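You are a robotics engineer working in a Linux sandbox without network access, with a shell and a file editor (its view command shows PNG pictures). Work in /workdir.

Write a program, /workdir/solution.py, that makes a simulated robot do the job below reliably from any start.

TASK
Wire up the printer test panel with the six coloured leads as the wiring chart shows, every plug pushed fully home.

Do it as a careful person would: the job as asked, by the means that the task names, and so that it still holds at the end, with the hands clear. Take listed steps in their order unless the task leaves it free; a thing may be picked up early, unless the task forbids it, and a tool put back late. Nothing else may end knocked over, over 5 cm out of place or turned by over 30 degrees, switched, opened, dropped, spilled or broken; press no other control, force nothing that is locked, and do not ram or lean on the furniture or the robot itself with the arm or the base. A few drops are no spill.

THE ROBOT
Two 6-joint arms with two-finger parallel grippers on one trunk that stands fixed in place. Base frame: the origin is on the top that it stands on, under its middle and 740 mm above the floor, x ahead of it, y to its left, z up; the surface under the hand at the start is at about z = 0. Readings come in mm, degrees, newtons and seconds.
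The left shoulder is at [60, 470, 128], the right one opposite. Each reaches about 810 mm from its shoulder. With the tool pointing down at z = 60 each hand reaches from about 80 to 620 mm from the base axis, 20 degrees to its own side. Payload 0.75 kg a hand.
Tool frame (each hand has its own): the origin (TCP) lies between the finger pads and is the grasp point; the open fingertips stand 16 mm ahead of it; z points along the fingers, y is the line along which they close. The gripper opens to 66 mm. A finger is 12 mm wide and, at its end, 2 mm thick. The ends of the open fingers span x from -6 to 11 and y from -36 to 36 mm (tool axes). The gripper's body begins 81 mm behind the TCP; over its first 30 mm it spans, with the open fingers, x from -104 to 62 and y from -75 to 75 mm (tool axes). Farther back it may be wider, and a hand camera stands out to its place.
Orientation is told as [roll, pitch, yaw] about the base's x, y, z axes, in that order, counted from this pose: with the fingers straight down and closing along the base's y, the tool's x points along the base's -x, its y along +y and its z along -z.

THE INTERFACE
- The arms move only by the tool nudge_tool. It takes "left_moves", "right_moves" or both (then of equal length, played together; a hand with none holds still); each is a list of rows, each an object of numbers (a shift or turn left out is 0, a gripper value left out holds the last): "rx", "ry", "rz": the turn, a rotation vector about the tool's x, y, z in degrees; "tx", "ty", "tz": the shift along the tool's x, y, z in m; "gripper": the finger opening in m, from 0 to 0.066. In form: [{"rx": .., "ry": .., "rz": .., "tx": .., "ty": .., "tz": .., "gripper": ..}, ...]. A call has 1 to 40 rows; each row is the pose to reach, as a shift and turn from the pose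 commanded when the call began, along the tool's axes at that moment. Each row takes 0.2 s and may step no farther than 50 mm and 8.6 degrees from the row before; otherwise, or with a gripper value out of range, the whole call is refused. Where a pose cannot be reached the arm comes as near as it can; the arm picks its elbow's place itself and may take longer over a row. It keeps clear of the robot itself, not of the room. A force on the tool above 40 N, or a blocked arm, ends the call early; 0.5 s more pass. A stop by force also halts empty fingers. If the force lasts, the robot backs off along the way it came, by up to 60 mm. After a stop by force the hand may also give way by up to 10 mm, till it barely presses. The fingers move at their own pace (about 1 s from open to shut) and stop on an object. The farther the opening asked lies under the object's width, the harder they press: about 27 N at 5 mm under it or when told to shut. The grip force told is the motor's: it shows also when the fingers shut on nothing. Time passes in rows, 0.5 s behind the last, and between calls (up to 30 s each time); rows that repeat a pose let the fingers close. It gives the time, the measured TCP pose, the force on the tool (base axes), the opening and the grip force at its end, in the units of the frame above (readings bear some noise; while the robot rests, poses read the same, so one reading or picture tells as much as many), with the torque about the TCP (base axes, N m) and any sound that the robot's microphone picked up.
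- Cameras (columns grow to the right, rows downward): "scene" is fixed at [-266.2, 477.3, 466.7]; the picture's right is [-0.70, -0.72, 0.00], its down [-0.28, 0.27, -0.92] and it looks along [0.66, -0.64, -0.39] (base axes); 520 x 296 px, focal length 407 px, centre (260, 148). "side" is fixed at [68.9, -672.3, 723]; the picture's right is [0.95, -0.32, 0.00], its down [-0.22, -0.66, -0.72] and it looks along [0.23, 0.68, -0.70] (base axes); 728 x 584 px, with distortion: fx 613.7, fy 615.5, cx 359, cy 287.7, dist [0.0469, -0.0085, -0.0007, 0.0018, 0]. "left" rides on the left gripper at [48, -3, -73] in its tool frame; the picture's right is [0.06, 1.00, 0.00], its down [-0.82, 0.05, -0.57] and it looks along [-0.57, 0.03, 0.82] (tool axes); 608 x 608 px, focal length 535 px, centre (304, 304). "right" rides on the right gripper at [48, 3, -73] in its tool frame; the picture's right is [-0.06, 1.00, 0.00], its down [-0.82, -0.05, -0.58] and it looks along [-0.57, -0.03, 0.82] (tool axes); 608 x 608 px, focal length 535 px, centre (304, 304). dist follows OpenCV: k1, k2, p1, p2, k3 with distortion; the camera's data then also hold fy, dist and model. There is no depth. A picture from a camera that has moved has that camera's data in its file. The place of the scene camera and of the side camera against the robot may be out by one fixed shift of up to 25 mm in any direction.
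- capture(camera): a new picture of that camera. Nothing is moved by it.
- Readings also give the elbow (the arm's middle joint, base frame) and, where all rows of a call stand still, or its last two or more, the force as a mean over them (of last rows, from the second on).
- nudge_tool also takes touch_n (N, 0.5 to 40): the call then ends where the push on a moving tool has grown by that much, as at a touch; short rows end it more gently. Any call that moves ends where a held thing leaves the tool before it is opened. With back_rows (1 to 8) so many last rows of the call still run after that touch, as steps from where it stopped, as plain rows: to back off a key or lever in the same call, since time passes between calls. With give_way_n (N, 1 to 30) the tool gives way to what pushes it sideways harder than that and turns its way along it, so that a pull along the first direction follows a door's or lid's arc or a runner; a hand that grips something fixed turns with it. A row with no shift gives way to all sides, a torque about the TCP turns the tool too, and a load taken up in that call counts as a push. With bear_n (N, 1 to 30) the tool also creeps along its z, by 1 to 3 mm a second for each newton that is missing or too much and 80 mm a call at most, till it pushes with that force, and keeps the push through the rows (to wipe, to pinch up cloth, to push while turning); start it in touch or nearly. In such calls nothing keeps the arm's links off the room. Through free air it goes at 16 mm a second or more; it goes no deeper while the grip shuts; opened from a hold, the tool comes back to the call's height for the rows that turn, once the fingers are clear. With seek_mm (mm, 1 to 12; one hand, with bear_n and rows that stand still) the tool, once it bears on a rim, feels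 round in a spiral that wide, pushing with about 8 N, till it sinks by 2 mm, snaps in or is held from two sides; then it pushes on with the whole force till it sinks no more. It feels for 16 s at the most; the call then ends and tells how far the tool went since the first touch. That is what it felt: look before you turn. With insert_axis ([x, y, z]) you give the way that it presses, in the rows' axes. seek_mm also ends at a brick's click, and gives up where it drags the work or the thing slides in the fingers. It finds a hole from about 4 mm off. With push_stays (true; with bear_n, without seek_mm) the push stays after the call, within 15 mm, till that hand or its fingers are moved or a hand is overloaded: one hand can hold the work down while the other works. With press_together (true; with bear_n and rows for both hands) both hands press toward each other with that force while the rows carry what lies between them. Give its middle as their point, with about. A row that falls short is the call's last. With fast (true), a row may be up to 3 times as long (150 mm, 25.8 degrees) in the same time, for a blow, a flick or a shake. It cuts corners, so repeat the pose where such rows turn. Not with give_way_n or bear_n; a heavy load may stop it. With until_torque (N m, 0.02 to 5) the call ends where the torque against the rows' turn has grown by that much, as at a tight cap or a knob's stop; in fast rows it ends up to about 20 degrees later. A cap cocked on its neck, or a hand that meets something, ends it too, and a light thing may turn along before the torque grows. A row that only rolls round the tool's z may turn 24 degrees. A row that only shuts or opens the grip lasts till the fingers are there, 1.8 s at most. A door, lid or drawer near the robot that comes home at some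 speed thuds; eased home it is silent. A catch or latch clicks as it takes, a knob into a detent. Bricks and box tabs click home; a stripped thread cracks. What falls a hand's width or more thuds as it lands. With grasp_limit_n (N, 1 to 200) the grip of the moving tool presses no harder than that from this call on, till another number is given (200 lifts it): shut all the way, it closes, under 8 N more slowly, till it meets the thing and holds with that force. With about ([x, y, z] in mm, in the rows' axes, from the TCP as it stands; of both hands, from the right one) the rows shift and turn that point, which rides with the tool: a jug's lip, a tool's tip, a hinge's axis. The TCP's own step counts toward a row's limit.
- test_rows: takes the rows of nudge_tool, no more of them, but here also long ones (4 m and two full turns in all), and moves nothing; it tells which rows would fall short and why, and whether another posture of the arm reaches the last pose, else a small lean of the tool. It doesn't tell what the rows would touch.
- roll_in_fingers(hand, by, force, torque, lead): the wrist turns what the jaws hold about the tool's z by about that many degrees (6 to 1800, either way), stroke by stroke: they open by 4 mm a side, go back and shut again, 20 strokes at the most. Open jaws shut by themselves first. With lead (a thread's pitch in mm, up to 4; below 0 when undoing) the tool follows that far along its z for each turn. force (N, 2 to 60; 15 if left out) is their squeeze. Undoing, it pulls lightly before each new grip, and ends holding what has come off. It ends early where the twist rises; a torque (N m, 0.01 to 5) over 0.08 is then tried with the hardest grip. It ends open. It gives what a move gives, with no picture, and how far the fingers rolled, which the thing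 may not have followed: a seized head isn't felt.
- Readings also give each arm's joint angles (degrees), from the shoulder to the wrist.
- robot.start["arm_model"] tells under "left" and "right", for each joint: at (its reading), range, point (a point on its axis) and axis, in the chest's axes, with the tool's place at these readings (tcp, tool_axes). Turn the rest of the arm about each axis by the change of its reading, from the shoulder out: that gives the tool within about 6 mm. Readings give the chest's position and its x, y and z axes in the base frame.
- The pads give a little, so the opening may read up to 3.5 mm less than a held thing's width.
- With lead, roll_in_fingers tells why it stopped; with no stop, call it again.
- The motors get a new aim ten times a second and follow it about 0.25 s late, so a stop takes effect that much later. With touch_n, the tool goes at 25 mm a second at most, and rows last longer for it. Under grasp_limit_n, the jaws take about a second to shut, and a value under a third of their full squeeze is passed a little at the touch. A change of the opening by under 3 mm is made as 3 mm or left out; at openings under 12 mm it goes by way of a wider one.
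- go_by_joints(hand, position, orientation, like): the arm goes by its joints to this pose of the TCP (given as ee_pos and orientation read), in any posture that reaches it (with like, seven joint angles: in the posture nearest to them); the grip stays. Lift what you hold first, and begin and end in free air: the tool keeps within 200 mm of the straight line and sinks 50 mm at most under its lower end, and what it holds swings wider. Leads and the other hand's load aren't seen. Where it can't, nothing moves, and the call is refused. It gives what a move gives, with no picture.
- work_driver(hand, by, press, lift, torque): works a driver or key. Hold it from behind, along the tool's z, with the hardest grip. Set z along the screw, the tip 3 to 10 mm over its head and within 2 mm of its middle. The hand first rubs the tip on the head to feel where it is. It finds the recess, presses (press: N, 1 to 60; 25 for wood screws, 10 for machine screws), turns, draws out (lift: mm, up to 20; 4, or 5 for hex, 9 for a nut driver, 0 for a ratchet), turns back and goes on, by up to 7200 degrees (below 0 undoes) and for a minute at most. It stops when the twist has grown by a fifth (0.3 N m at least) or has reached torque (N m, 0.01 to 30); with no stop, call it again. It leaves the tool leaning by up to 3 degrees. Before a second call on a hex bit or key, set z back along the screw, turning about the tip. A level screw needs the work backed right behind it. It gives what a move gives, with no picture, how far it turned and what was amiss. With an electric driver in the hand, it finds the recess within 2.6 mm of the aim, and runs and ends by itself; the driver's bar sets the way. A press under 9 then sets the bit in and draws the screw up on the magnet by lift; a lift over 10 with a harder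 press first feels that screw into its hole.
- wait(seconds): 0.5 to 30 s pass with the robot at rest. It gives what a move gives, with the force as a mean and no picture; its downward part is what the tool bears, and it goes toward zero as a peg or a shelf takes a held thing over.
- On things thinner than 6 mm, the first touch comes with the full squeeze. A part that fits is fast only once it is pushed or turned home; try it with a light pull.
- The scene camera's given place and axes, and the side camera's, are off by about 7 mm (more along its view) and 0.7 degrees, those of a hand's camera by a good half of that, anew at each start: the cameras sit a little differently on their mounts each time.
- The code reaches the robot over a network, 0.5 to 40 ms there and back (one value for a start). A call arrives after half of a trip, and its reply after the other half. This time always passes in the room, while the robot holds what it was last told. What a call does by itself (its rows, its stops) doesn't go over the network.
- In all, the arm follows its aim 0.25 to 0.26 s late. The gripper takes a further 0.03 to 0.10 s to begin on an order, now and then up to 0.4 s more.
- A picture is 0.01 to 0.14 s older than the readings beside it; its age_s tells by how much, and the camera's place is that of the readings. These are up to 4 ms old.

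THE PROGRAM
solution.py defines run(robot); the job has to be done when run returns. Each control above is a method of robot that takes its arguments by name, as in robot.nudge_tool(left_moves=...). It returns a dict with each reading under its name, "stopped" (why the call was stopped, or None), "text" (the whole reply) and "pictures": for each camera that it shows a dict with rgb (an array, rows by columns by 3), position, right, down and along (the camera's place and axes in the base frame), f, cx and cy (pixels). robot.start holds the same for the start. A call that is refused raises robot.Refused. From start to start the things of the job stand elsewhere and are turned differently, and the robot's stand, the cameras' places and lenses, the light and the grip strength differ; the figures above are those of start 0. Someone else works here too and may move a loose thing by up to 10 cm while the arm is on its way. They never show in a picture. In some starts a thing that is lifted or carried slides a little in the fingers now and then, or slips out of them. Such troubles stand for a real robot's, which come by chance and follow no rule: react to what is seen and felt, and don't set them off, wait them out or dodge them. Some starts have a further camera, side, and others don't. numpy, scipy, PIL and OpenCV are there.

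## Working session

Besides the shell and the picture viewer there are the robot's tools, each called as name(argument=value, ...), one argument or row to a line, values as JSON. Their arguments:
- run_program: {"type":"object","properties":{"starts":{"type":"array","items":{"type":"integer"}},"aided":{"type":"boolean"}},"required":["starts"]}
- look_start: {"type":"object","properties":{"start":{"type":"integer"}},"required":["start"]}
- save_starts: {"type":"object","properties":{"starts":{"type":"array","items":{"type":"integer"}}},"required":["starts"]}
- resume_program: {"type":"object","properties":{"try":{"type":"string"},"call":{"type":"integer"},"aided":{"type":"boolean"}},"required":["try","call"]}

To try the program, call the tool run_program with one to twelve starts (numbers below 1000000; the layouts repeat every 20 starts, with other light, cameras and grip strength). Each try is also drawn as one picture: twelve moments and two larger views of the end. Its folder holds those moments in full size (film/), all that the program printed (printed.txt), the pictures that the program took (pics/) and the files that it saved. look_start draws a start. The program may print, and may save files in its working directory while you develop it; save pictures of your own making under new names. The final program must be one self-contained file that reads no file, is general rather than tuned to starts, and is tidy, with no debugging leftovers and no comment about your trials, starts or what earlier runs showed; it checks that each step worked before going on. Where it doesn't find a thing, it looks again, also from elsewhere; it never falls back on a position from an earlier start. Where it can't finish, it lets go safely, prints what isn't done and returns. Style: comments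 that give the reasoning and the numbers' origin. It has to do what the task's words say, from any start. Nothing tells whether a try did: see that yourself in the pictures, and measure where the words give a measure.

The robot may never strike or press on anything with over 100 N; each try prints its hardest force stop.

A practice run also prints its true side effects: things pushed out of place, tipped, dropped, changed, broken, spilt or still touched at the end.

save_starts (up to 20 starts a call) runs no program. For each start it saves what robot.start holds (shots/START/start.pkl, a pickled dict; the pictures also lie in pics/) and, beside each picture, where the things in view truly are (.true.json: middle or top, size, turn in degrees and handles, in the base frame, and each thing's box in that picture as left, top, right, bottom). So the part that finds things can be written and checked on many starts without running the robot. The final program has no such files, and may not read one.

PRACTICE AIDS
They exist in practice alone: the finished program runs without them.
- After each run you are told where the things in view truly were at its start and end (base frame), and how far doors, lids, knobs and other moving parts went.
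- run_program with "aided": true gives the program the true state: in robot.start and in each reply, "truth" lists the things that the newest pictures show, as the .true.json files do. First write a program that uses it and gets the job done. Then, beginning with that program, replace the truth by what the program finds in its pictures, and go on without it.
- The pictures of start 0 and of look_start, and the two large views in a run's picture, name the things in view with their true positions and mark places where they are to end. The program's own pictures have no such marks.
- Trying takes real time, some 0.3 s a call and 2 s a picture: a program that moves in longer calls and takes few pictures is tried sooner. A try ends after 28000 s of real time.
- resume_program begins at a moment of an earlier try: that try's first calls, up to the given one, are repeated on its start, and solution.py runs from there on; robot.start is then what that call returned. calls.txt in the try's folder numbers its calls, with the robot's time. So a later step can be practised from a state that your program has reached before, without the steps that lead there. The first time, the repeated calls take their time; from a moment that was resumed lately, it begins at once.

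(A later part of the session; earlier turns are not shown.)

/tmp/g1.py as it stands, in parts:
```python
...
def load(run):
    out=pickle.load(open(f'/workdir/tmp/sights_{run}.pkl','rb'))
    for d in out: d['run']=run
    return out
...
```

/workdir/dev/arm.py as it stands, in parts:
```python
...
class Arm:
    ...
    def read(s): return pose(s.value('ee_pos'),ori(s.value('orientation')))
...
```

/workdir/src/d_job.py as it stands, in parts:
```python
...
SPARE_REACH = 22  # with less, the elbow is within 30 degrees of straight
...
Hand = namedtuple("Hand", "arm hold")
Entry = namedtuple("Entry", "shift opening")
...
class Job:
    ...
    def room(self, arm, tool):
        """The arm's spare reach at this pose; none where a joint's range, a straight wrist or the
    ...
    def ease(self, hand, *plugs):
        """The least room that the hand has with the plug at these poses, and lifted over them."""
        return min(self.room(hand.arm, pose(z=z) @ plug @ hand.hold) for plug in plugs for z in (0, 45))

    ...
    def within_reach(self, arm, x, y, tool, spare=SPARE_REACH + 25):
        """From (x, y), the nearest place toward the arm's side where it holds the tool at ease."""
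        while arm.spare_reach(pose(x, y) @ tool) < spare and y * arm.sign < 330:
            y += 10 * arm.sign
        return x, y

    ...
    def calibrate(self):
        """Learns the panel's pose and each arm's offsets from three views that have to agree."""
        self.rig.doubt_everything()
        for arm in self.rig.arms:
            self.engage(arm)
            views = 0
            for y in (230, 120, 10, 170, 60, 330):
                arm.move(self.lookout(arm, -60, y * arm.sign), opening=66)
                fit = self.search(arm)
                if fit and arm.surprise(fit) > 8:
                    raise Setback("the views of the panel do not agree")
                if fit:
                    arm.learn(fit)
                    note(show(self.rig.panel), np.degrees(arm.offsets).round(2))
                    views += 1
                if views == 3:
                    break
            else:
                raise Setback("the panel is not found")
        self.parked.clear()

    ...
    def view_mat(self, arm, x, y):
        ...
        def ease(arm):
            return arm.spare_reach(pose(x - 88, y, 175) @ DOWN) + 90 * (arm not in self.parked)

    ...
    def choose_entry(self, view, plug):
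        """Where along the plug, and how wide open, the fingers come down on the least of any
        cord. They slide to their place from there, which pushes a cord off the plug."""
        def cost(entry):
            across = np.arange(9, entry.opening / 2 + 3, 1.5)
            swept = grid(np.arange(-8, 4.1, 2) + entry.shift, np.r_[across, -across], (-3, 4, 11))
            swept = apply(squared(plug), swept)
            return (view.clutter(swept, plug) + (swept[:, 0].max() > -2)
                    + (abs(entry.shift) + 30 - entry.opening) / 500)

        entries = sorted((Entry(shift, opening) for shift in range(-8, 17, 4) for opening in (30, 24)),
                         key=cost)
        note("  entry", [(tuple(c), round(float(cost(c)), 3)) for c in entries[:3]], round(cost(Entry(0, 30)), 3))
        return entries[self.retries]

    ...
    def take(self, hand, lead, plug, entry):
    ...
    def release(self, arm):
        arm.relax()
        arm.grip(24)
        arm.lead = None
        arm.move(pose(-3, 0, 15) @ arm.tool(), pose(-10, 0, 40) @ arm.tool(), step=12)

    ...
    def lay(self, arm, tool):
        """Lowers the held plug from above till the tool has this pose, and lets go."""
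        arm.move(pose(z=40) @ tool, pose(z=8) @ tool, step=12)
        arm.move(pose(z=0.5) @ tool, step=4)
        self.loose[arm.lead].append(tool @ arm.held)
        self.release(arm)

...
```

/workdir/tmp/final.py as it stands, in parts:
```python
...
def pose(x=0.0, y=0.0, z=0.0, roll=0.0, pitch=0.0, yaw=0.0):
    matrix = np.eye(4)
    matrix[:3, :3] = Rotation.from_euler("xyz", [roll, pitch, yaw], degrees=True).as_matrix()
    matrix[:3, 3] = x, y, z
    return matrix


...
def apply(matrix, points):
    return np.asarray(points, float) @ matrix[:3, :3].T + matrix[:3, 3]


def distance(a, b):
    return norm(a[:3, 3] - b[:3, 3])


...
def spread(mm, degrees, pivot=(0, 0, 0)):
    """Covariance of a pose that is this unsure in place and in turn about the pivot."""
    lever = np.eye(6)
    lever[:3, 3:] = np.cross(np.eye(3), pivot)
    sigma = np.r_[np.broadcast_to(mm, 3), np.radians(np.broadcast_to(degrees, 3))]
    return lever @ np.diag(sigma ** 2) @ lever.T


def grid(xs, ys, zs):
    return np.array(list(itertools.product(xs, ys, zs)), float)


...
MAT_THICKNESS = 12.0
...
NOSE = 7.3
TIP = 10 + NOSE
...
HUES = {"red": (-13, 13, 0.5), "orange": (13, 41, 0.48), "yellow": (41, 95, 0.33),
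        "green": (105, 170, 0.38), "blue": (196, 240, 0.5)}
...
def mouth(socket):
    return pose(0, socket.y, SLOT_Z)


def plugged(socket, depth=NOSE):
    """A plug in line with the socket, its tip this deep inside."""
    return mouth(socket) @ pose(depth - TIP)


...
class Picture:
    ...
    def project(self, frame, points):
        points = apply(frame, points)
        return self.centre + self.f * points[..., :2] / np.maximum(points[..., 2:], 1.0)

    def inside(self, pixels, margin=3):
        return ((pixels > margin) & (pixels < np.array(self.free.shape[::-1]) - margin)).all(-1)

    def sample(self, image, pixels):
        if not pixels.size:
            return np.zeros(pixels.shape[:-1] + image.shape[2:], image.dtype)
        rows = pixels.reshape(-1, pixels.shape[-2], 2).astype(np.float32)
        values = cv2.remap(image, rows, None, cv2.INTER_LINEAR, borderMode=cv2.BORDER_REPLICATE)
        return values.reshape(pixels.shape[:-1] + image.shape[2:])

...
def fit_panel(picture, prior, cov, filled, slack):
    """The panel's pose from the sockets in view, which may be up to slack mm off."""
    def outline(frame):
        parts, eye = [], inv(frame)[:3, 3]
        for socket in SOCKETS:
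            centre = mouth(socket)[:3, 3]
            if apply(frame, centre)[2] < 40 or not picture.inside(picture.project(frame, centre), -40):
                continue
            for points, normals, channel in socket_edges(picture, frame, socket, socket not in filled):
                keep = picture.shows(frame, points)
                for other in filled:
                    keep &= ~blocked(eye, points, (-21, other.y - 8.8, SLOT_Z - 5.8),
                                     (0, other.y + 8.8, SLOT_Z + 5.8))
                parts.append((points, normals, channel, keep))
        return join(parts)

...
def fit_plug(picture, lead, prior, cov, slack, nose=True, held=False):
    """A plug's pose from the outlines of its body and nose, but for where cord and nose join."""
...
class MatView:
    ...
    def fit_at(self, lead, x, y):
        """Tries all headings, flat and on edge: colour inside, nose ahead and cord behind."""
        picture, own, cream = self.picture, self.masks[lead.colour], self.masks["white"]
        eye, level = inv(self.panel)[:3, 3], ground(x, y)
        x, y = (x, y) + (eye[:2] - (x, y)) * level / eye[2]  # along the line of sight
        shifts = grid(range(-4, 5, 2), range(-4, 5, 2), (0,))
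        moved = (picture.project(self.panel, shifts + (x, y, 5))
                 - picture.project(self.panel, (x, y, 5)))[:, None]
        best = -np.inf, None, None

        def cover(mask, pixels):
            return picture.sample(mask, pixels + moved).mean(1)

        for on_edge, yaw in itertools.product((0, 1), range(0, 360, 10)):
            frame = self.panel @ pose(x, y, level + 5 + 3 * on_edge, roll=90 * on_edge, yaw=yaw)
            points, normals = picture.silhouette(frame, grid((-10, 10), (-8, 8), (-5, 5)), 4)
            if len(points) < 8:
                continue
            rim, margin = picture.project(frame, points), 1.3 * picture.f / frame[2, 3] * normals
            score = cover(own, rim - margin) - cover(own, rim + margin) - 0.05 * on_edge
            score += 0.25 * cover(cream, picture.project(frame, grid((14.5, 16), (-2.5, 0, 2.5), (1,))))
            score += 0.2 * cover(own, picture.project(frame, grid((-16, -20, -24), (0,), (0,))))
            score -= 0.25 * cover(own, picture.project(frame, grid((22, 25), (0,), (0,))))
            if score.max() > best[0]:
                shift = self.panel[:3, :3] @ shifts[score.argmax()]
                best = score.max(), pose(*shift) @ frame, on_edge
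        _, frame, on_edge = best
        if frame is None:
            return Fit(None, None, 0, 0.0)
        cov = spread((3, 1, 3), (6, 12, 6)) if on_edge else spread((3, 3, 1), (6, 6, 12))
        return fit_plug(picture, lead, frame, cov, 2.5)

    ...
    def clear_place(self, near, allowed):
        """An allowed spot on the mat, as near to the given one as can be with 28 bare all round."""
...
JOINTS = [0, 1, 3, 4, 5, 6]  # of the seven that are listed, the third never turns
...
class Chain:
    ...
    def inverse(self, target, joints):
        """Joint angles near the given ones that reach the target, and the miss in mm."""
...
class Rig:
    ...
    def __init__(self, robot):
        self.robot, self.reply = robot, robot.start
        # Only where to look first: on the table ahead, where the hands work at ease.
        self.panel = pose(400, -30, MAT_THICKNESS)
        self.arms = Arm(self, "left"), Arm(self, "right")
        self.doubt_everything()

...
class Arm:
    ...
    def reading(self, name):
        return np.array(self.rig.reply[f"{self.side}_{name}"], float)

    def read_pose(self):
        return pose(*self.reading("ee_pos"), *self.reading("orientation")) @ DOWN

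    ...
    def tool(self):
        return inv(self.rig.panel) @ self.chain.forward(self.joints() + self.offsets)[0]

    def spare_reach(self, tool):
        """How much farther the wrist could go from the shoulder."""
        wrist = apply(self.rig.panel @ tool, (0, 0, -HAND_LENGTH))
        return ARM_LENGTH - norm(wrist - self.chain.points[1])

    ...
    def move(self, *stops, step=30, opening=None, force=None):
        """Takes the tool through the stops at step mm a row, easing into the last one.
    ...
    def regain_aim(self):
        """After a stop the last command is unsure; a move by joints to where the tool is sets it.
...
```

```bash
cd /workdir && sed -n 320,620p src/d_job.py; cat dev/build.sh dev/final.py
```

```text
    def topple(self, hand, lead, plug, side):
        """Pushes over a plug that stands on edge, with a finger pad against its top 5."""
        plug = squared(self.approach(hand, lead, plug, Entry(0, 30)))
        hand.arm.move(plug @ pose(z=5) @ hand.hold, step=4)
        hand.arm.move(plug @ pose(0, 26 * side, 8) @ hand.hold, step=3)
        hand.arm.move(plug @ pose(0, 26 * side, 50) @ hand.hold, step=12)
        self.loose[lead].append(plug)
        note("TOPPLE", show(plug))

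    def inspect(self, arm, nose=True):
        """A picture in which the held plug is fitted anew, since it may slide, and then masked."""
        picture, prior = arm.look(), inv(arm.mount) @ arm.held
        fit = fit_plug(picture, arm.lead, prior, spread(0.5, 1.5), 1, nose, held=True)
        if fit.share < 0.85:
            wide = fit_plug(picture, arm.lead, prior, spread((3, 1, 3), (3, 10, 3)), 4, nose, held=True)
            fit = max(fit, wide, key=merit)
        note("  held", show(HOLDS[0] @ arm.mount @ fit.pose), fit.count, round(fit.share, 2), arm.reading("grip_width"))
        # The pads give, so the 16 wide plug reads about 15; with a cord beside it, 17 or more.
        if fit.share < 0.4 or not 12 < arm.reading("grip_width") < 16.5:
            raise Setback(f"the {arm.lead.colour} plug is not well in the fingers")
        arm.held = arm.mount @ fit.pose
        picture.hide_body(fit.pose, np.r_[BODY, nose_corners(arm.lead)])
        return picture

    def release(self, arm):
        arm.relax()
        arm.grip(24)
        arm.lead = None
        arm.move(pose(-3, 0, 15) @ arm.tool(), pose(-10, 0, 40) @ arm.tool(), step=12)

    def carry(self, arm, goal):
        """Lifts the plug over the others and takes it to above the goal. A long way leads round
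        by the front of the mat, so that the lead's other end is not dragged under a cord."""
        start = arm.tool() @ arm.held
        arm.move(pose(-6, 0, max(0, 45 - start[2, 3])) @ arm.tool(), step=15)
        self.inspect(arm)
        stops = [pose(z=48 - goal[2, 3]) @ goal]
        if abs(goal[1, 3] - start[1, 3]) > 180 and self.missing(arm.lead) == 2:
            stops[:0] = [pose(-160, between(start, goal, share)[1, 3], 50, yaw=angles(goal)[2])
                         for share in (0.25, 0.85)]
        arm.move(*[stop @ inv(arm.held) for stop in stops], step=20)

    def lay(self, arm, tool):
        """Lowers the held plug from above till the tool has this pose, and lets go."""
        arm.move(pose(z=40) @ tool, pose(z=8) @ tool, step=12)
        arm.move(pose(z=0.5) @ tool, step=4)
        self.loose[arm.lead].append(tool @ arm.held)
        self.release(arm)

    def ferry(self, hand, socket, plug, entry):
        """Lays the plug out straight, at a bare place where the socket's hand can take it."""
        arm, pusher = hand.arm, self.choose_hand(PUSHING_HOLDS, plugged(socket))
        if not pusher:
            raise Setback("the socket is out of reach")
        # A hand that faces the other way stops 30 degrees short, to turn back the way it came.
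        heading = pose(z=5, yaw=30 * np.sign(angles(plug)[2]) * (hand.hold[0, 0] > 0))
        near = self.within_reach(arm, -150, socket.y, pose(z=45) @ heading @ hand.hold)
        place = self.view_mat(arm, *near).clear_place(near, lambda place: min(
            self.ease(either, place @ heading) for either in (hand, pusher)) > SPARE_REACH + 10) @ heading
        note("FERRY", show(place))
        self.take(hand, self.leads[socket.row], plug, entry)
        self.carry(arm, place)
        self.inspect(arm)
        self.lay(arm, place @ inv(arm.held))

    def fetch(self, socket):
        """Takes the socket's plug in a hand that can also push it in, and gives that arm. A plug
        that stands on edge, or that no such hand reaches, is first put right."""
        lead = self.leads[socket.row]
        for side in (1, -1, 1, -1):
            view, plug = self.find_plug(socket)
            entry = self.choose_entry(view, plug)
            pusher = self.choose_hand(PUSHING_HOLDS, squared(plug), plugged(socket))
            hand = pusher or self.choose_hand(HOLDS, squared(plug))
            if not hand:
                break
            self.engage(hand.arm)
            if on_edge(plug):
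                self.topple(hand, lead, plug, side)
            elif pusher:
                self.take(hand, lead, plug, entry)
                return hand.arm
            else:
                self.ferry(hand, socket, plug, entry)
        raise Setback(f"the {lead.colour} plug cannot be brought to its socket")

    # Pushing a plug in

    def brace(self, arm, socket):
        """The free hand holds the panel down and back, since a firm push would slide it. Its view
        also makes sure of the panel: from close by, one socket looks like the next."""
        fingers = pose(roll=-15 * arm.sign) @ DOWN @ FINGERTIPS
        # The grippers are 150 wide, so 185 apart they are clear of each other.
        near = self.within_reach(arm, -110, socket.y + 215 * arm.sign, fingers)
        place = self.view_mat(arm, *near).clear_place(near, lambda place: (
            (place[1, 3] - socket.y) * arm.sign > 185 and arm.spare_reach(place @ fingers) > SPARE_REACH))
        arm.move(pose(z=35) @ place @ fingers, opening=0)
        arm.move(place @ fingers, step=8, force=(0, 0, -6))
        note("BRACE", show(place)[:2], show(arm.tool() @ inv(fingers))[:3], arm.reading("ft_force"))
        arm.move(arm.tool(), force=(-8, 0, -20))
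        note("  brace", show(arm.tool() @ inv(fingers))[:3], arm.reading("ft_force"))

    def line_up(self, arm, socket, depth, rise):
        """Holds the plug before the socket and looks. What it gives turns a pose in the panel's
        frame into the one to ask of the arm, whose model is still a little off."""
        arm.move(pose(z=rise) @ plugged(socket, depth) @ inv(arm.held), step=7)
        panel = self.must_sight(arm, self.inspect(arm))
        fix = arm.tool() @ arm.mount @ panel
        note("LINE", self.tip(arm, socket, fix).round(1), "fix", show(fix @ mouth(socket)) - show(mouth(socket)))
        return fix

    def tip(self, arm, socket, fix):
        """Where the held plug's tip is against the socket's mouth, by the joints' readings."""
        return apply(inv(fix @ mouth(socket)) @ arm.tool() @ arm.held, (TIP, 0, 0))

    def enter(self, arm, socket, fix):
        """Brings the nose into the slot; close up, the plug hides it, so readings lead from here."""
        hold = inv(arm.held)
        for depth in (-8, -4, -2, -1.5, -1):
            arm.move(fix @ plugged(socket, depth) @ hold, step=2)
            tip = self.tip(arm, socket, fix)
            note("  near", tip.round(1))
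            if depth > -5 and np.abs(tip[1:]).max() < 0.7:
                break
        # The chamfer forgives 1.3 mm. A nose that meets the face is slid over it under a light push.
        lead_by = np.zeros(3)
        for force in (0, 3, 4, 4):
            arm.move(fix @ pose(*lead_by) @ plugged(socket, 3) @ hold, step=1.5, force=(force, 0, 0))
            self.inspect(arm, nose=False)
            tip = self.tip(arm, socket, fix)
            note("  touch", tip.round(1), arm.reading("ft_force"))
            if tip[0] > 0.8 and np.abs(tip[1:]).max() < 1.0 or tip[0] > 2.5:
                break
            lead_by[1:] -= np.clip(tip[1:], -1.5, 1.5)
        return fix @ plugged(socket, 0) @ hold

    def push_home(self, arm, socket, fix, line):
        """Pushes harder step by step till the plug has snapped in, then once more and firmly. The
        tool keeps to the line through the given pose, however the plug turns in the fingers."""
        depth = self.tip(arm, socket, fix)[0]
        for force in (7, 12, 17, 21, 25, 29, 33):
            snapped = depth > SNAP
            ahead = arm.tool()[0, 3] - line[0, 3] + np.clip(NOSE - depth, 0, 1.5)
            arm.move(pose(ahead) @ line, step=2, force=(force, 0, 0))
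            self.inspect(arm, nose=False)
            felt = norm(arm.reading("ft_force"))
            depth = self.tip(arm, socket, fix)[0] - felt / 25  # the links bend by 1 mm at 25 N
            note("  push", force, round(depth, 1), self.tip(arm, socket, fix).round(1), arm.reading("ft_force"), self.rig.other(arm).reading("ft_force"), show(self.rig.other(arm).tool())[:3])
            if depth > 2.5:
                self.filled.add(socket)
                arm.origin = arm.tool()
            if snapped and force > 20:
                break
            if felt > 34 or felt > 17 and depth < 0.7:  # the robot stops at 40; or it is on the face
                break
        self.rig.doubt_panel(1, 0.1)

    def insert(self, arm, socket):
        arm.bound_for = socket
        self.carry(arm, plugged(socket, -32))
        self.brace(self.rig.other(arm), socket)
        self.line_up(arm, socket, -25, 12)
        for lift in (0, 0.8, -0.8):  # height is what the camera gauges least well
            fix = self.line_up(arm, socket, -14, 0) @ pose(z=lift)
            self.push_home(arm, socket, fix, self.enter(arm, socket, fix))
            if socket in self.filled:
                self.release(arm)
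                return
            arm.relax()
        raise Setback("the plug does not enter")

    def push_again(self, hand, socket, plug):
        arm = hand.arm
        self.brace(self.rig.other(arm), socket)
        self.take(hand, self.leads[socket.row], plug, Entry(0, 24))
        self.push_home(arm, socket, arm.tool() @ arm.held @ inv(plug), arm.tool())
        self.release(arm)

    def gauge(self, hand, socket):
        """How deep the plug sits in the socket, as seen from just above it with the fingers open."""
        arm, lead = hand.arm, self.leads[socket.row]
        self.engage(arm)
        arm.move(pose(-15, 0, 50) @ plugged(socket) @ hand.hold, opening=66)
        picture = arm.look()
        panel = self.must_sight(arm, picture)
        fit = max((fit_plug(picture, lead, panel @ plugged(socket, depth), spread((2, 0.3, 0.2), 1), 2.5,
                            nose=False) for depth in (NOSE, 3)), key=merit)
        # Its cord may cock a plug by 5 degrees; it is home when either corner meets the face.
        depth = NOSE + apply(inv(panel) @ fit.pose, grid((10,), (-8, 8), (0,)))[:, 0].max()
        slot = picture.sample(picture.rgb, picture.project(panel @ mouth(socket), grid((0,), (-2, 0, 2), (0,))))
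        note("SEATED", socket.name, round(depth, 1), fit.count, round(fit.share, 2), slot.max().round())
        if fit.share < 0.6 and slot.max() < 60:  # an empty slot is nearly black
            self.filled.discard(socket)
            self.loose[lead].append(plugged(socket, -30))
        elif fit.share > 0.35:  # half of a white plug's outline may be lost against a cream block
            return depth
        raise Setback(f"the {lead.colour} plug is not seen in it")

    def wire(self, socket):
        """Sees to it that the socket's plug is in it and fully home."""
        self.home.discard(socket)
        arms = self.rig.arms
        if socket not in self.filled:
            arms = [arm for arm in arms if arm.lead] or [self.fetch(socket)]
            self.insert(arms[0], socket)
        arm = max(arms, key=lambda arm: arm.spare_reach(plugged(socket) @ HOLDS[0]))
        hand = Hand(arm, HOLDS[int(arm.spare_reach(plugged(socket) @ HOLDS[0]) < SPARE_REACH)])
        for _ in range(3):
            depth = self.gauge(hand, socket)
            if depth > HOME:
                self.home.add(socket)
                return
            self.push_again(hand, socket, plugged(socket, depth))
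        raise Setback("the plug does not go home")

    # Setbacks

    def clear_hands(self):
        """Lifts the hands off the work. A plug that is in its socket or on the mat is left there."""
        for arm in self.rig.arms:
            if arm.lead and (arm.reading("grip_width") < 6 or distance(arm.tool(), arm.origin) < 10):
                self.loose[arm.lead].append(arm.tool() @ arm.held)
                self.release(arm)
            elif arm.tool()[2, 3] < 70:
                back = pose(-15 if arm.lead else 0) @ arm.tool()
                arm.move(back, pose(z=75 - back[2, 3]) @ back, step=10)
            arm.regain_aim()

    def find_panel_again(self, arm):
        self.park(arm)
        if self.sight(arm, arm.look(), 0.85) is not None:
            return
        self.rig.doubt_panel(80, 8)
        self.parked.clear()
        for y in (None, 130, 280):
            if y:
                arm.move(self.lookout(arm, -60, y * arm.sign))
            fit = self.search(arm)
            if fit:
                arm.learn(fit)
                note("MOVED", show(self.rig.panel))
                break
        self.park(arm)

    def recover(self):
        """Gets the hands clear and finds the panel again, in case it was moved. A plug on its way
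        into a socket stays in the hand every other time; else it is put back, for a fresh grip."""
        self.clear_hands()
        self.rig.doubt_panel(2, 0.5)
        for arm in self.rig.arms:  # both look, for a turned panel may still be in place at one end
            if self.leads and not arm.lead:
                self.find_panel_again(arm)
        for arm in self.rig.arms:
            if arm.lead and not (self.retries % 2 and arm.bound_for and self.ease(
                    Hand(arm, inv(arm.held)), plugged(arm.bound_for)) > SPARE_REACH / 2):
                nearer = self.within_reach(arm, 0, 0, arm.origin, SPARE_REACH / 2)
                self.lay(arm, pose(*nearer) @ arm.origin)
        self.upset = False

    def attempt(self, name, step, *arguments):
        """Tries a step up to five times, and tells whether it worked."""
        for self.retries in range(5):
            try:
                if self.upset:
                    self.recover()
                step(*arguments)
                return True
            except Setback as setback:
                print(f"{name}: {setback}")
                note("SETBACK", name, setback)
                self.upset = True
        return False

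    def do(self):
        for arm in self.rig.arms:
            self.attempt(f"{arm.side} camera", self.find_mount, arm)
        if self.attempt("panel", self.calibrate) and self.attempt("chart", self.read_leads):
            # One cord may tug at another, so the last round has to be one that only looks.
            for sockets in [ORDER] + 3 * [sorted(SOCKETS, key=lambda socket: socket.y)]:
                self.handled = False
                if not all([self.attempt(socket.name, self.wire, socket) for socket in sockets]):
                    self.attempt("panel", self.calibrate)
                elif not self.handled:
                    break
        for arm in self.rig.arms:
            self.attempt(f"{arm.side} hand", self.park, arm)
        undone = [socket.name for socket in SOCKETS if socket not in self.home]
        print("Not done: " + ", ".join(undone) if undone else "All twelve plugs are home.")


def run(robot):
    Job(robot).do()
#!/bin/bash
cd /workdir/src && cat a_shapes.py b_vision.py c_arms.py d_job.py > /workdir/dev/sol.py
# strips the development notes from dev/sol.py and writes the self-contained program
import re,sys
s=open('/workdir/dev/sol.py').read()
s=s.replace('''def note(*things):
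    pass


def show(matrix):
    return np.r_[matrix[:3, 3], angles(matrix)].round(1)


''','')
s=re.sub(r'(?m)^ *note\(.*\n','',s)
assert 'note(' not in s and 'show(' not in s.replace('.shows(','')
compile(s,'solution.py','exec')
open(sys.argv[1],'w').write(s)
print(len(s.split('\n')),'lines; longest',max(map(len,s.split('\n'))))
```

```bash
cd /workdir && ls shots | head -30; ls runs | tail -30; python3 - <<'E'
import json,glob
for s in range(20):
    fs=glob.glob(f'shots/{s}/**/*.true.json',recursive=True)
    seen={}
    for f in fs:
        d=json.load(open(f))
        items=d if isinstance(d,list) else d.get('things',d)
        for t in items:
            seen[t['name']]=t
    if s==0: print(list(seen))
    print(s,[(n,t.get('middle') or t.get('top'),t.get('turn')) for n,t in seen.items() if 'box' in n or 'panel' in n or 'chart' in n][:3])
E
grep -h "^\[" runs/018_*/log.txt | head -20
```

```text
0
1
10
11
12
13
14
15
16
17
18
19
2
3
4
5
6
7
8
9
016_start10
016_start12
016_start13
016_start14
016_start15
016_start16
016_start2
016_start3
016_start6
016_start8
016_start9
017_start12
017_start14
017_start16
017_start3
017_start9
018_start17
018_start18
018_start19
018_start21
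018_start22
018_start26
019_start111
019_start124
019_start40
019_start65
019_start87
020_start111
020_start147
020_start65
['red lead', 'red lead plug', 'green lead', 'green lead plug', 'blue lead', 'blue lead plug', 'yellow lead', 'yellow lead plug', 'white lead', 'white lead plug', 'orange lead']
0 []
1 []
2 []
3 []
4 []
5 []
6 []
7 []
8 []
9 []
10 []
11 []
12 []
13 []
14 []
15 []
16 []
17 []
18 []
19 []
```

```bash
cd /workdir && head -40 runs/018_start17/log.txt; for r in runs/01[5-8]_*; do echo $r $(grep -m3 -A1 "search" $r/log.txt | grep -v search | grep -v "^--" | tail -1); done
```

```text
3   mount 66 0.98 [ 45.1  -6.4 -72.7 -34.8   0.1  86.6]
5   mount 45 0.91 [ 45.1  -6.5 -72.6 -34.8   0.1  86.5]
7   mount 24 0.97 [ 44.9  -6.5 -72.1 -34.8   0.1  86.4]
11   mount 66 0.93 [ 49.7   1.6 -76.  -34.9   0.1  93.9]
13   mount 45 0.99 [ 49.5   1.6 -75.9 -34.8   0.1  93.9]
15   mount 24 0.9 [ 49.4   1.7 -75.4 -34.9   0.1  94. ]
18   search left 232 106 234 0.99
18 [404.7  16.   12.   -0.    0.   -3.5] [-0.01  0.24  0.12 -2.79 -0.67  0.65]
20   search left 299 122 300 1.0
20 [413.   20.   12.   -0.    0.   -1.2] [ 0.17  0.46 -0.08 -2.68 -0.9   3.19]
22   search left 336 215 337 0.99
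22 [415.3  19.8  12.   -0.    0.   -1. ] [ 0.16  0.67 -0.28 -2.84 -1.    3.33]
25   search right 218 145 221 0.98
25 [409.2  15.1  12.   -0.    0.   -1.7] [-1.22  0.15 -0.16  2.16 -0.01  2.19]
27   search right 250 77 251 0.99
27 [408.9  15.2  12.   -0.    0.   -1.8] [-0.99  0.05 -0.01  2.06 -0.1   2.46]
29   search right 308 218 308 1.0
29 [409.3  16.   12.1  -0.    0.   -1.8] [-0.93  0.15 -0.14  2.   -0.07  2.44]
32   votes 40 1
35   sight left 289 1.0 surprise 0.3
35 PLUG control box Y green [-62.2  32.6   4.7  -6.4  -1.4  -0.5] 2
35   entry [((0, 30), 0.0), ((-4, 30), 0.008), ((4, 30), 0.008)] 0.0
35   ease left [-25.   0.] 112
37   sight left 151 1.0 surprise 1.4
37   close 83 [-62.1  32.2   3.7  -2.1  -1.2  -0.5] 85 0.99 tool [-28.5   3.1  62.8]
40   sight left 227 1.0 surprise 1.6
40   close 31 [-62.4  32.6   4.2   0.4   0.3   0.3] 125 1.0 tool [ 2.2 -0.6 11.4]
41   down [ 0.4 -0.5  0.4 -0.2 -0.3 -0.3]
43   held [-0.1  0.2  0.5 -0.2  0.5 -0. ] 121 0.99 14.8
45   held [-0.1  0.2  0.6 -0.1  0.7  0. ] 117 0.96 14.8
48   sight right 226 1.0 surprise 0.6
50 BRACE [-108. -184.] [-109.9 -185.4   -0.5] [-1.1 -2.6 10.2]
51   brace [-110.  -185.4   -0.6] [ 7.3 -0.8 16.6]
53   held [-0.1  0.1  0.6 -0.1  0.6  0. ] 118 0.97 14.8
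53   sight left 108 1.0 surprise 1.1
53 LINE [-24.9   0.6  11.2] fix [-0.8 -0.3 -0.2  0.1  0.   0.2]
55   held [-0.2  0.1  0.7  0.   0.9  0.1] 121 0.98 14.8
55   sight left 118 1.0 surprise 0.9
55 LINE [-13.    0.9   0.3] fix [-0.6 -0.1 -0.3  0.  -0.   0.2]
56   near [-7.9 -0.3  0.1]
runs/015_start11 22 [363.6 16.1 12. -0. 0. -2.1] [-0.22 0.41 -0.35 1.7 1.17 -2.37]
runs/015_start16 22 [381.4 -37.6 12. 0. 0. -1.5] [-0.21 -0.24 -0.13 1.42 -0.81 0.45]
runs/015_start5 22 [414.2 19.6 12. -0. 0. 2. ] [ 0.47 0.34 -0.1 -2.44 1.23 0.9 ]
runs/015_start7 22 [377.9 15.1 12. -0. -0. 4.6] [ 0.28 -0.07 -0.03 1.01 0.78 0.92]
runs/016_start1 22 [407.9 -82.6 12. -0. -0. -1.1] [ 0.19 -0.03 0.14 0.3 -1.05 -3.01]
runs/016_start10 22 [394.5 -89.9 12. -0. -0. -0.8] [-0.07 -0.2 0.05 3.06 1.67 -4.76]
runs/016_start12 20 SETBACK panel the views of the panel do not agree
runs/016_start13 22 [381.6 -86.4 12. -0. -0. -3.9] [ 0.84 -0.19 0.12 0.99 0.02 -6.28]
runs/016_start14 22 [431.1 -71.5 12. -0. 0. 1.7] [ 0.17 0.45 -0.21 -2.27 -2.39 -0.51]
runs/016_start15 22 [396.2 19.7 12. -0. 0. -0. ] [ 0.22 0.59 -0.08 -3.31 -0.22 1.02]
runs/016_start16 22 [381.8 -38.2 12. 0. -0. -1.6] [-0.23 -0.21 -0.15 1.38 -0.94 0.41]
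runs/016_start2 22 [392.2 -80. 12. -0. -0. 1.8] [-0.09 0.19 -0.09 -0.21 0.48 0.32]
runs/016_start3 22 [378.8 -81.9 12. -0. -0. -1. ] [ 0.4 -0.39 0.19 2.15 0.55 -4.21]
runs/016_start6 22 [404.9 -83.4 12. -0. -0. -0.9] [-0.05 0.22 0.06 -1.03 0.82 -1.53]
runs/016_start8 22 [415.9 -86.8 12. 0. 0. -0.7] [-0.24 0.37 -0.13 1.84 -2.79 1.28]
runs/016_start9 22 [417. -79.5 12. -0. -0. -1.5] [ 0.33 0.04 -0.11 0.56 -1.52 -3.35]
runs/017_start12 22 [420.5 -80.3 12. -0. 0. 0.4] [-0.04 0.94 -0.8 -2.22 -0.79 -0.59]
runs/017_start14 22 [431.5 -71.6 12. -0. 0. 1.6] [ 0.14 0.52 -0.24 -2.25 -2.46 -0.53]
runs/017_start16 22 [381.4 -38.6 12. 0. 0. -1.6] [-0.19 -0.08 -0.34 1.48 -0.76 0.42]
runs/017_start3 22 [377.6 -82. 12. -0. -0. -1.1] [ 0.48 -0.41 0.2 2.17 0.6 -4.21]
runs/017_start9 22 [416.9 -80. 12. -0. -0. -1.6] [ 0.36 0.05 -0.13 0.54 -1.54 -3.4 ]
runs/018_start17 22 [415.3 19.8 12. -0. 0. -1. ] [ 0.16 0.67 -0.28 -2.84 -1. 3.33]
runs/018_start18 22 [412.4 -75.5 12. -0. 0. -1.1] [-0.13 0.86 -0.43 -2.94 0.64 2.21]
runs/018_start19 22 [371.9 -83.3 12. -0. -0. 0.5] [-0.36 -0.01 -0.23 1.4 -0.43 1.43]
runs/018_start21 24 [408.2 -82.9 12. 0. -0. -1.1] [ 0.16 -0.05 0.25 0.34 -1.18 -3.09]
runs/018_start22 22 [391.1 -80.9 12. -0. -0. 1.7] [-0.12 0.19 -0.14 0.03 0.51 0.08]
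runs/018_start26 22 [405.8 -82.9 12. -0. -0. -0.8] [-0.13 0.23 -0. -1.05 0.85 -1.49]
```

```bash
cd /workdir && cp -r src tmp/src_v4 && python3 - <<'E'
import re
def sub(path, old, new):
    s=open(path).read()
    assert s.count(old)==1,(path,old,s.count(old))
    open(path,'w').write(s.replace(old,new))
C='src/c_arms.py'; D='src/d_job.py'; B='src/b_vision.py'
sub(C,'pose(400, -30, MAT_THICKNESS)','pose(400, 0, MAT_THICKNESS)')
sub(D,'for y in (230, 120, 10, 170, 60, 330):','for y in (210, 120, 10, 260, 60, 330):')
sub(D,'''        self.take(hand, self.leads[socket.row], plug, Entry(0, 24))
''','''        self.take(hand, self.leads[socket.row], plug, Entry(0, 24))
        arm.bound_for = socket
''')
sub(D,'''                arm.move(back, pose(z=75 - back[2, 3]) @ back, step=10)
            arm.regain_aim()
''','''                arm.move(back, pose(z=75 - back[2, 3]) @ back, step=10)
            arm.regain_aim()
''')
sub(D,'''        for arm in self.rig.arms:
            if arm.lead and (arm.reading("grip_width") < 6 or distance(arm.tool(), arm.origin) < 10):
                self.loose[arm.lead].append(arm.tool() @ arm.held)
                self.release(arm)
            elif arm.tool()[2, 3] < 70:
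                back = pose(-15 if arm.lead else 0) @ arm.tool()
                arm.move(back, pose(z=75 - back[2, 3]) @ back, step=10)
            arm.regain_aim()
''','''        for arm in self.rig.arms:
            empty = arm.reading("grip_width") < 6
            if arm.lead and (empty or distance(arm.tool(), arm.origin) < 10):
                self.loose[arm.lead].append(arm.tool() @ arm.held)
                self.release(arm)
            if arm.lead:  # backing off after a stop, the arm may have drawn its plug out again
                self.filled.discard(arm.bound_for)
            if arm.tool()[2, 3] < 70:
                back = pose(-15 if arm.lead else 0) @ arm.tool()
                arm.move(back, pose(z=75 - back[2, 3]) @ back, step=10)
            arm.regain_aim()

    def put_back(self, arm):
        """Lays the held plug where it was taken from. If that was a socket, or if nothing else
        has worked, it goes straight down, with its nose clear of the sockets."""
        plug = arm.tool() @ arm.held
        if self.retries > 2 or (arm.origin @ arm.held)[0, 3] > -TIP:
            arm.origin = pose(min(0, -45 - plug[0, 3]), 0, 5 - plug[2, 3]) @ arm.tool()
        nearer = self.within_reach(arm, 0, 0, arm.origin, SPARE_REACH / 2)
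        self.lay(arm, pose(*nearer) @ arm.origin)
''')
sub(D,'''                nearer = self.within_reach(arm, 0, 0, arm.origin, SPARE_REACH / 2)
                self.lay(arm, pose(*nearer) @ arm.origin)
        self.upset = False
''','''                self.put_back(arm)
        self.upset = False
''')
sub(D,'''            except Setback as setback:
''','''            except (Setback, ValueError, cv2.error) as setback:  # or a picture that defeats a fit
''')
E
bash dev/build.sh && python3 dev/final.py tmp/final.py && awk 'length>100{print FILENAME": "FNR": "length": "$0}' tmp/final.py
```

```text
1394 lines; longest 112
tmp/final.py: 231: 102:         a, b, c, peak = (values[np.arange(len(best)), best] for values in (before, fall, after, peak))
tmp/final.py: 323: 103:             if apply(frame, centre)[2] < 40 or not picture.inside(picture.project(frame, centre), -40):
tmp/final.py: 325: 103:             for points, normals, channel in socket_edges(picture, frame, socket, socket not in filled):
tmp/final.py: 384: 103:         best = max((fit_panel(picture, start @ pose(shift), cov, filled, 6) for shift in (-10, -3, 4)),
tmp/final.py: 478: 104:             score += 0.25 * cover(cream, picture.project(frame, grid((14.5, 16), (-2.5, 0, 2.5), (1,))))
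tmp/final.py: 531: 106:         rows = {colour: np.flatnonzero(masks[colour][:, column] * on_paper[:, column]) for colour in HUES}
tmp/final.py: 631: 101:     """One arm and its camera. Poses are in the panel's frame, unless they are called read or aim."""
tmp/final.py: 658: 104:         return self.chain.inverse(self.read_pose(), np.radians(self.reading("joint angles"))[JOINTS])[0]
tmp/final.py: 712: 105:             joints = self.chain.inverse(self.rig.panel @ target, joints + self.offsets)[0] - self.offsets
tmp/final.py: 900: 104:         return min(self.room(hand.arm, pose(z=z) @ plug @ hand.hold) for plug in plugs for z in (0, 45))
tmp/final.py: 905: 102:             hand = max((Hand(arm, hold) for arm in self.rig.arms), key=lambda h: self.ease(h, *plugs))
tmp/final.py: 1057: 103:         entries = sorted((Entry(shift, opening) for shift in range(-8, 17, 4) for opening in (30, 24)),
tmp/final.py: 1115: 104:             wide = fit_plug(picture, arm.lead, prior, spread((3, 1, 3), (3, 10, 3)), 4, nose, held=True)
tmp/final.py: 1158: 106:             self.ease(either, place @ heading) for either in (hand, pusher)) > SPARE_REACH + 10) @ heading
tmp/final.py: 1194: 106:             (place[1, 3] - socket.y) * arm.sign > 185 and arm.spare_reach(place @ fingers) > SPARE_REACH))
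tmp/final.py: 1212: 101:         """Brings the nose into the slot; close up, the plug hides it, so readings lead from here."""
tmp/final.py: 1219: 101:         # The chamfer forgives 1.3 mm. A nose that meets the face is slid over it under a light push.
tmp/final.py: 1222: 101:             arm.move(fix @ pose(*lead_by) @ plugged(socket, 3) @ hold, step=1.5, force=(force, 0, 0))
tmp/final.py: 1246: 101:             if felt > 34 or felt > 17 and depth < 0.7:  # the robot stops at 40; or it is on the face
tmp/final.py: 1273: 101:         """How deep the plug sits in the socket, as seen from just above it with the fingers open."""
tmp/final.py: 1279: 105:         fit = max((fit_plug(picture, lead, panel @ plugged(socket, depth), spread((2, 0.3, 0.2), 1), 2.5,
tmp/final.py: 1283: 112:         slot = picture.sample(picture.rgb, picture.project(panel @ mouth(socket), grid((0,), (-2, 0, 2), (0,))))
tmp/final.py: 1311: 101:         """Lifts the hands off the work. A plug that is in its socket or on the mat is left there."""
```

```bash
cd /workdir && python3 - <<'E'
def sub(path, old, new):
    s=open(path).read()
    assert s.count(old)==1,(path,old,s.count(old))
    open(path,'w').write(s.replace(old,new))
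C='src/c_arms.py'; D='src/d_job.py'; B='src/b_vision.py'
sub(B,'''        a, b, c, peak = (values[np.arange(len(best)), best] for values in (before, fall, after, peak))
''','''        a, b, c, peak = (each[np.arange(len(best)), best] for each in (before, fall, after, peak))
''')
sub(B,'''            centre = mouth(socket)[:3, 3]
            if apply(frame, centre)[2] < 40 or not picture.inside(picture.project(frame, centre), -40):
                continue
            for points, normals, channel in socket_edges(picture, frame, socket, socket not in filled):
''','''            slot, empty = frame @ mouth(socket), socket not in filled
            if slot[2, 3] < 40 or not picture.inside(picture.project(slot, (0, 0, 0)), -40):
                continue
            for points, normals, channel in socket_edges(picture, frame, socket, empty):
''')
sub(B,'''        best = max((fit_panel(picture, start @ pose(shift), cov, filled, 6) for shift in (-10, -3, 4)),
                   key=merit)
''','''        best = max((fit_panel(picture, start @ pose(shift), cov, filled, 6)
                    for shift in (-10, -3, 4)), key=merit)
''')
sub(B,'''            score = cover(own, rim - margin) - cover(own, rim + margin) - 0.05 * on_edge
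            score += 0.25 * cover(cream, picture.project(frame, grid((14.5, 16), (-2.5, 0, 2.5), (1,))))
            score += 0.2 * cover(own, picture.project(frame, grid((-16, -20, -24), (0,), (0,))))
            score -= 0.25 * cover(own, picture.project(frame, grid((22, 25), (0,), (0,))))
''','''            score = cover(own, rim - margin) - cover(own, rim + margin) - 0.05 * on_edge
            for weight, mask, points in signs:
                score += weight * cover(mask, picture.project(frame, points))
''')
sub(B,'''        best = -np.inf, None, None

        def cover''','''        signs = ((0.25, cream, grid((14.5, 16), (-2.5, 0, 2.5), (1,))),
                 (0.2, own, grid((-16, -20, -24), (0,), (0,))),
                 (-0.25, own, grid((22, 25), (0,), (0,))))
        best = -np.inf, None, None

        def cover''')
sub(B,'''        rows = {colour: np.flatnonzero(masks[colour][:, column] * on_paper[:, column]) for colour in HUES}
''','''        rows = {colour: np.flatnonzero(masks[colour][:, column] * on_paper[:, column])
                for colour in HUES}
''')
sub(C,'''"""One arm and its camera. Poses are in the panel's frame, unless they are called read or aim."""''',
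 '''"""One arm and its camera. Poses are in the panel's frame, unless called read or aim."""''')
sub(C,'''        return self.chain.inverse(self.read_pose(), np.radians(self.reading("joint angles"))[JOINTS])[0]
''','''        coarse = np.radians(self.reading("joint angles"))[JOINTS]
        return self.chain.inverse(self.read_pose(), coarse)[0]
''')
sub(C,'''            joints = self.chain.inverse(self.rig.panel @ target, joints + self.offsets)[0] - self.offsets
''','''            true_joints, _ = self.chain.inverse(self.rig.panel @ target, joints + self.offsets)
            joints = true_joints - self.offsets
''')
sub(D,'''        return min(self.room(hand.arm, pose(z=z) @ plug @ hand.hold) for plug in plugs for z in (0, 45))
''','''        return min(self.room(hand.arm, pose(z=z) @ plug @ hand.hold)
                   for plug in plugs for z in (0, 45))
''')
sub(D,'''            hand = max((Hand(arm, hold) for arm in self.rig.arms), key=lambda h: self.ease(h, *plugs))
''','''            hand = max((Hand(arm, hold) for arm in self.rig.arms),
                       key=lambda hand: self.ease(hand, *plugs))
''')
sub(D,'''        entries = sorted((Entry(shift, opening) for shift in range(-8, 17, 4) for opening in (30, 24)),
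                         key=cost)
''','''        entries = [Entry(shift, opening) for shift in range(-8, 17, 4) for opening in (30, 24)]
        entries.sort(key=cost)
''')
sub(D,'''        """Where along the plug, and how wide open, the fingers come down on the least of any
        cord. They slide to their place from there, which pushes a cord off the plug."""''',
'''        """Where along the plug, and how wide open, the fingers come down on the least of any
        cord; each retry takes the next best. They slide to their place from there, which pushes
        a cord off the plug."""''')
sub(D,'''            wide = fit_plug(picture, arm.lead, prior, spread((3, 1, 3), (3, 10, 3)), 4, nose, held=True)
            fit = max(fit, wide, key=merit)
''','''            slid = spread((3, 1, 3), (3, 10, 3))
            fit = max(fit, fit_plug(picture, arm.lead, prior, slid, 4, nose, held=True), key=merit)
''')
sub(D,'''        place = self.view_mat(arm, *near).clear_place(near, lambda place: min(
            self.ease(either, place @ heading) for either in (hand, pusher)) > SPARE_REACH + 10) @ heading
''','''
        def serves_both(place):
            return min(self.ease(each, place @ heading) for each in (hand, pusher)) > SPARE_REACH + 10

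        place = self.view_mat(arm, *near).clear_place(near, serves_both) @ heading
'''.replace("return min(self.ease(each, place @ heading) for each in (hand, pusher)) > SPARE_REACH + 10",
"room = min(self.ease(either, place @ heading) for either in (hand, pusher))\n            return room > SPARE_REACH + 10"))
sub(D,'''            (place[1, 3] - socket.y) * arm.sign > 185 and arm.spare_reach(place @ fingers) > SPARE_REACH))
''','''            (place[1, 3] - socket.y) * arm.sign > 185
            and arm.spare_reach(place @ fingers) > SPARE_REACH))
''')
sub(D,'''"""Brings the nose into the slot; close up, the plug hides it, so readings lead from here."""''',
'''"""Brings the nose into the slot. Close up, the plug hides that, so readings lead."""''')
sub(D,'''        # The chamfer forgives 1.3 mm. A nose that meets the face is slid over it under a light push.
        lead_by = np.zeros(3)
        for force in (0, 3, 4, 4):
            arm.move(fix @ pose(*lead_by) @ plugged(socket, 3) @ hold, step=1.5, force=(force, 0, 0))
''','''        # The chamfer forgives 1.3 mm. A nose that meets the face slides over it under a light push.
        slide = np.zeros(3)
        for force in (0, 3, 4, 4):
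            arm.move(fix @ pose(*slide) @ plugged(socket, 3) @ hold, step=1.5, force=(force, 0, 0))
''')
sub(D,"lead_by[1:] -=","slide[1:] -=")
sub(D,'''            if felt > 34 or felt > 17 and depth < 0.7:  # the robot stops at 40; or it is on the face
''','''            # The robot stops at 40, and a nose that stands on the face is not to be forced.
            if felt > 34 or felt > 17 and depth < 0.7:
''')
sub(D,'''"""How deep the plug sits in the socket, as seen from just above it with the fingers open."""''',
'''"""How deep the plug sits in the socket, as seen from just above with the fingers open."""''')
sub(D,'''        fit = max((fit_plug(picture, lead, panel @ plugged(socket, depth), spread((2, 0.3, 0.2), 1), 2.5,
                            nose=False) for depth in (NOSE, 3)), key=merit)
''','''        guided = spread((2, 0.3, 0.2), 1)
        fit = max((fit_plug(picture, lead, panel @ plugged(socket, depth), guided, 2.5, nose=False)
                   for depth in (NOSE, 3)), key=merit)
''')
sub(D,'''        slot = picture.sample(picture.rgb, picture.project(panel @ mouth(socket), grid((0,), (-2, 0, 2), (0,))))
''','''        pixels = picture.project(panel @ mouth(socket), grid((0,), (-2, 0, 2), (0,)))
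        slot = picture.sample(picture.rgb, pixels)
''')
sub(D,'''"""Lifts the hands off the work. A plug that is in its socket or on the mat is left there."""''',
'''"""Lifts the hands off the work. A plug in its socket or on the mat is left there."""''')
sub(D,'''            except (Setback, ValueError, cv2.error) as setback:  # or a picture that defeats a fit
''','''            except (Setback, ValueError, cv2.error) as setback:  # an odd picture may defeat a fit
''')
E
bash dev/build.sh && python3 dev/final.py tmp/final.py && awk 'length>100{print FILENAME": "FNR": "length": "$0}' tmp/final.py; python3 - <<'E'
import ast,collections
s=open('/workdir/tmp/final.py').read()
t=ast.parse(s)
defs=set(); uses=collections.Counter()
for n in ast.walk(t):
    if isinstance(n,(ast.FunctionDef,ast.ClassDef)): defs.add(n.name)
    if isinstance(n,ast.Name):
        if isinstance(n.ctx,ast.Store): defs.add(n.id)
        else: uses[n.id]+=1
    if isinstance(n,ast.Attribute):
        if isinstance(n.ctx,ast.Store): defs.add(n.attr)
        else: uses[n.attr]+=1
    if isinstance(n,ast.arg): defs.add(n.arg)
    if isinstance(n,ast.alias): defs.add((n.asname or n.name))
print('unused',[d for d in defs if not uses[d]])
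import builtins
names={n.id for n in ast.walk(t) if isinstance(n,ast.Name) and isinstance(n.ctx,ast.Load)}
print('undefined',[n for n in names if n not in defs and not hasattr(builtins,n)])
E
cat dev/replay.py | head -60; grep -n -i "trial\|start\b\|starts\|earlier\|run\b" tmp/final.py | grep "#\|\"\"\""
```

```text
1410 lines; longest 100
unused ['_', 'run', '__init__']
undefined ['setback', 'refusal']
# replay.py run calls [crop] : reruns solution.py on a recording and draws the fits at these calls
import sys,os,importlib.util; sys.path.insert(0,'/workdir/dev')
import harness,sol; from harness import *; from sheet import sheet
run=sys.argv[1]; ids=[int(x) for x in sys.argv[2].split(',')]; crop=tuple(map(int,sys.argv[3].split(','))) if len(sys.argv)>3 and sys.argv[3]!='-' else None
rp=Replay(run,max(ids)+1); spy(rp)
def attach(r):
    sol.note=lambda *a: print(rp.n,*a) if min(ids)<=rp.n<=max(ids) else None
    return r
harness.attach=attach
spec=importlib.util.spec_from_file_location('s',f'/workdir/runs/{run}/solution.py'); m=importlib.util.module_from_spec(spec); spec.loader.exec_module(m)
try: m.run(rp)
except Done: pass
ids=[i for i in ids if i in DRAWN]; ims=[drawn(i,crop) for i in ids]
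cols=int(sys.argv[4]) if len(sys.argv)>4 else min(4,len(ids)); w=min(ims[0].shape[1],1800//cols)
sheet(ims,'/workdir/tmp/a.png',cols,(w,w*ims[0].shape[0]//ims[0].shape[1]),ids)
```

```bash
cd /workdir && python3 dev/final.py /workdir/solution.py && cp solution.py tmp/final_v4.py && df -h /workdir | tail -1
```

```text
1410 lines; longest 100
/dev/vda        252G  7.2G   74G   9% /
```

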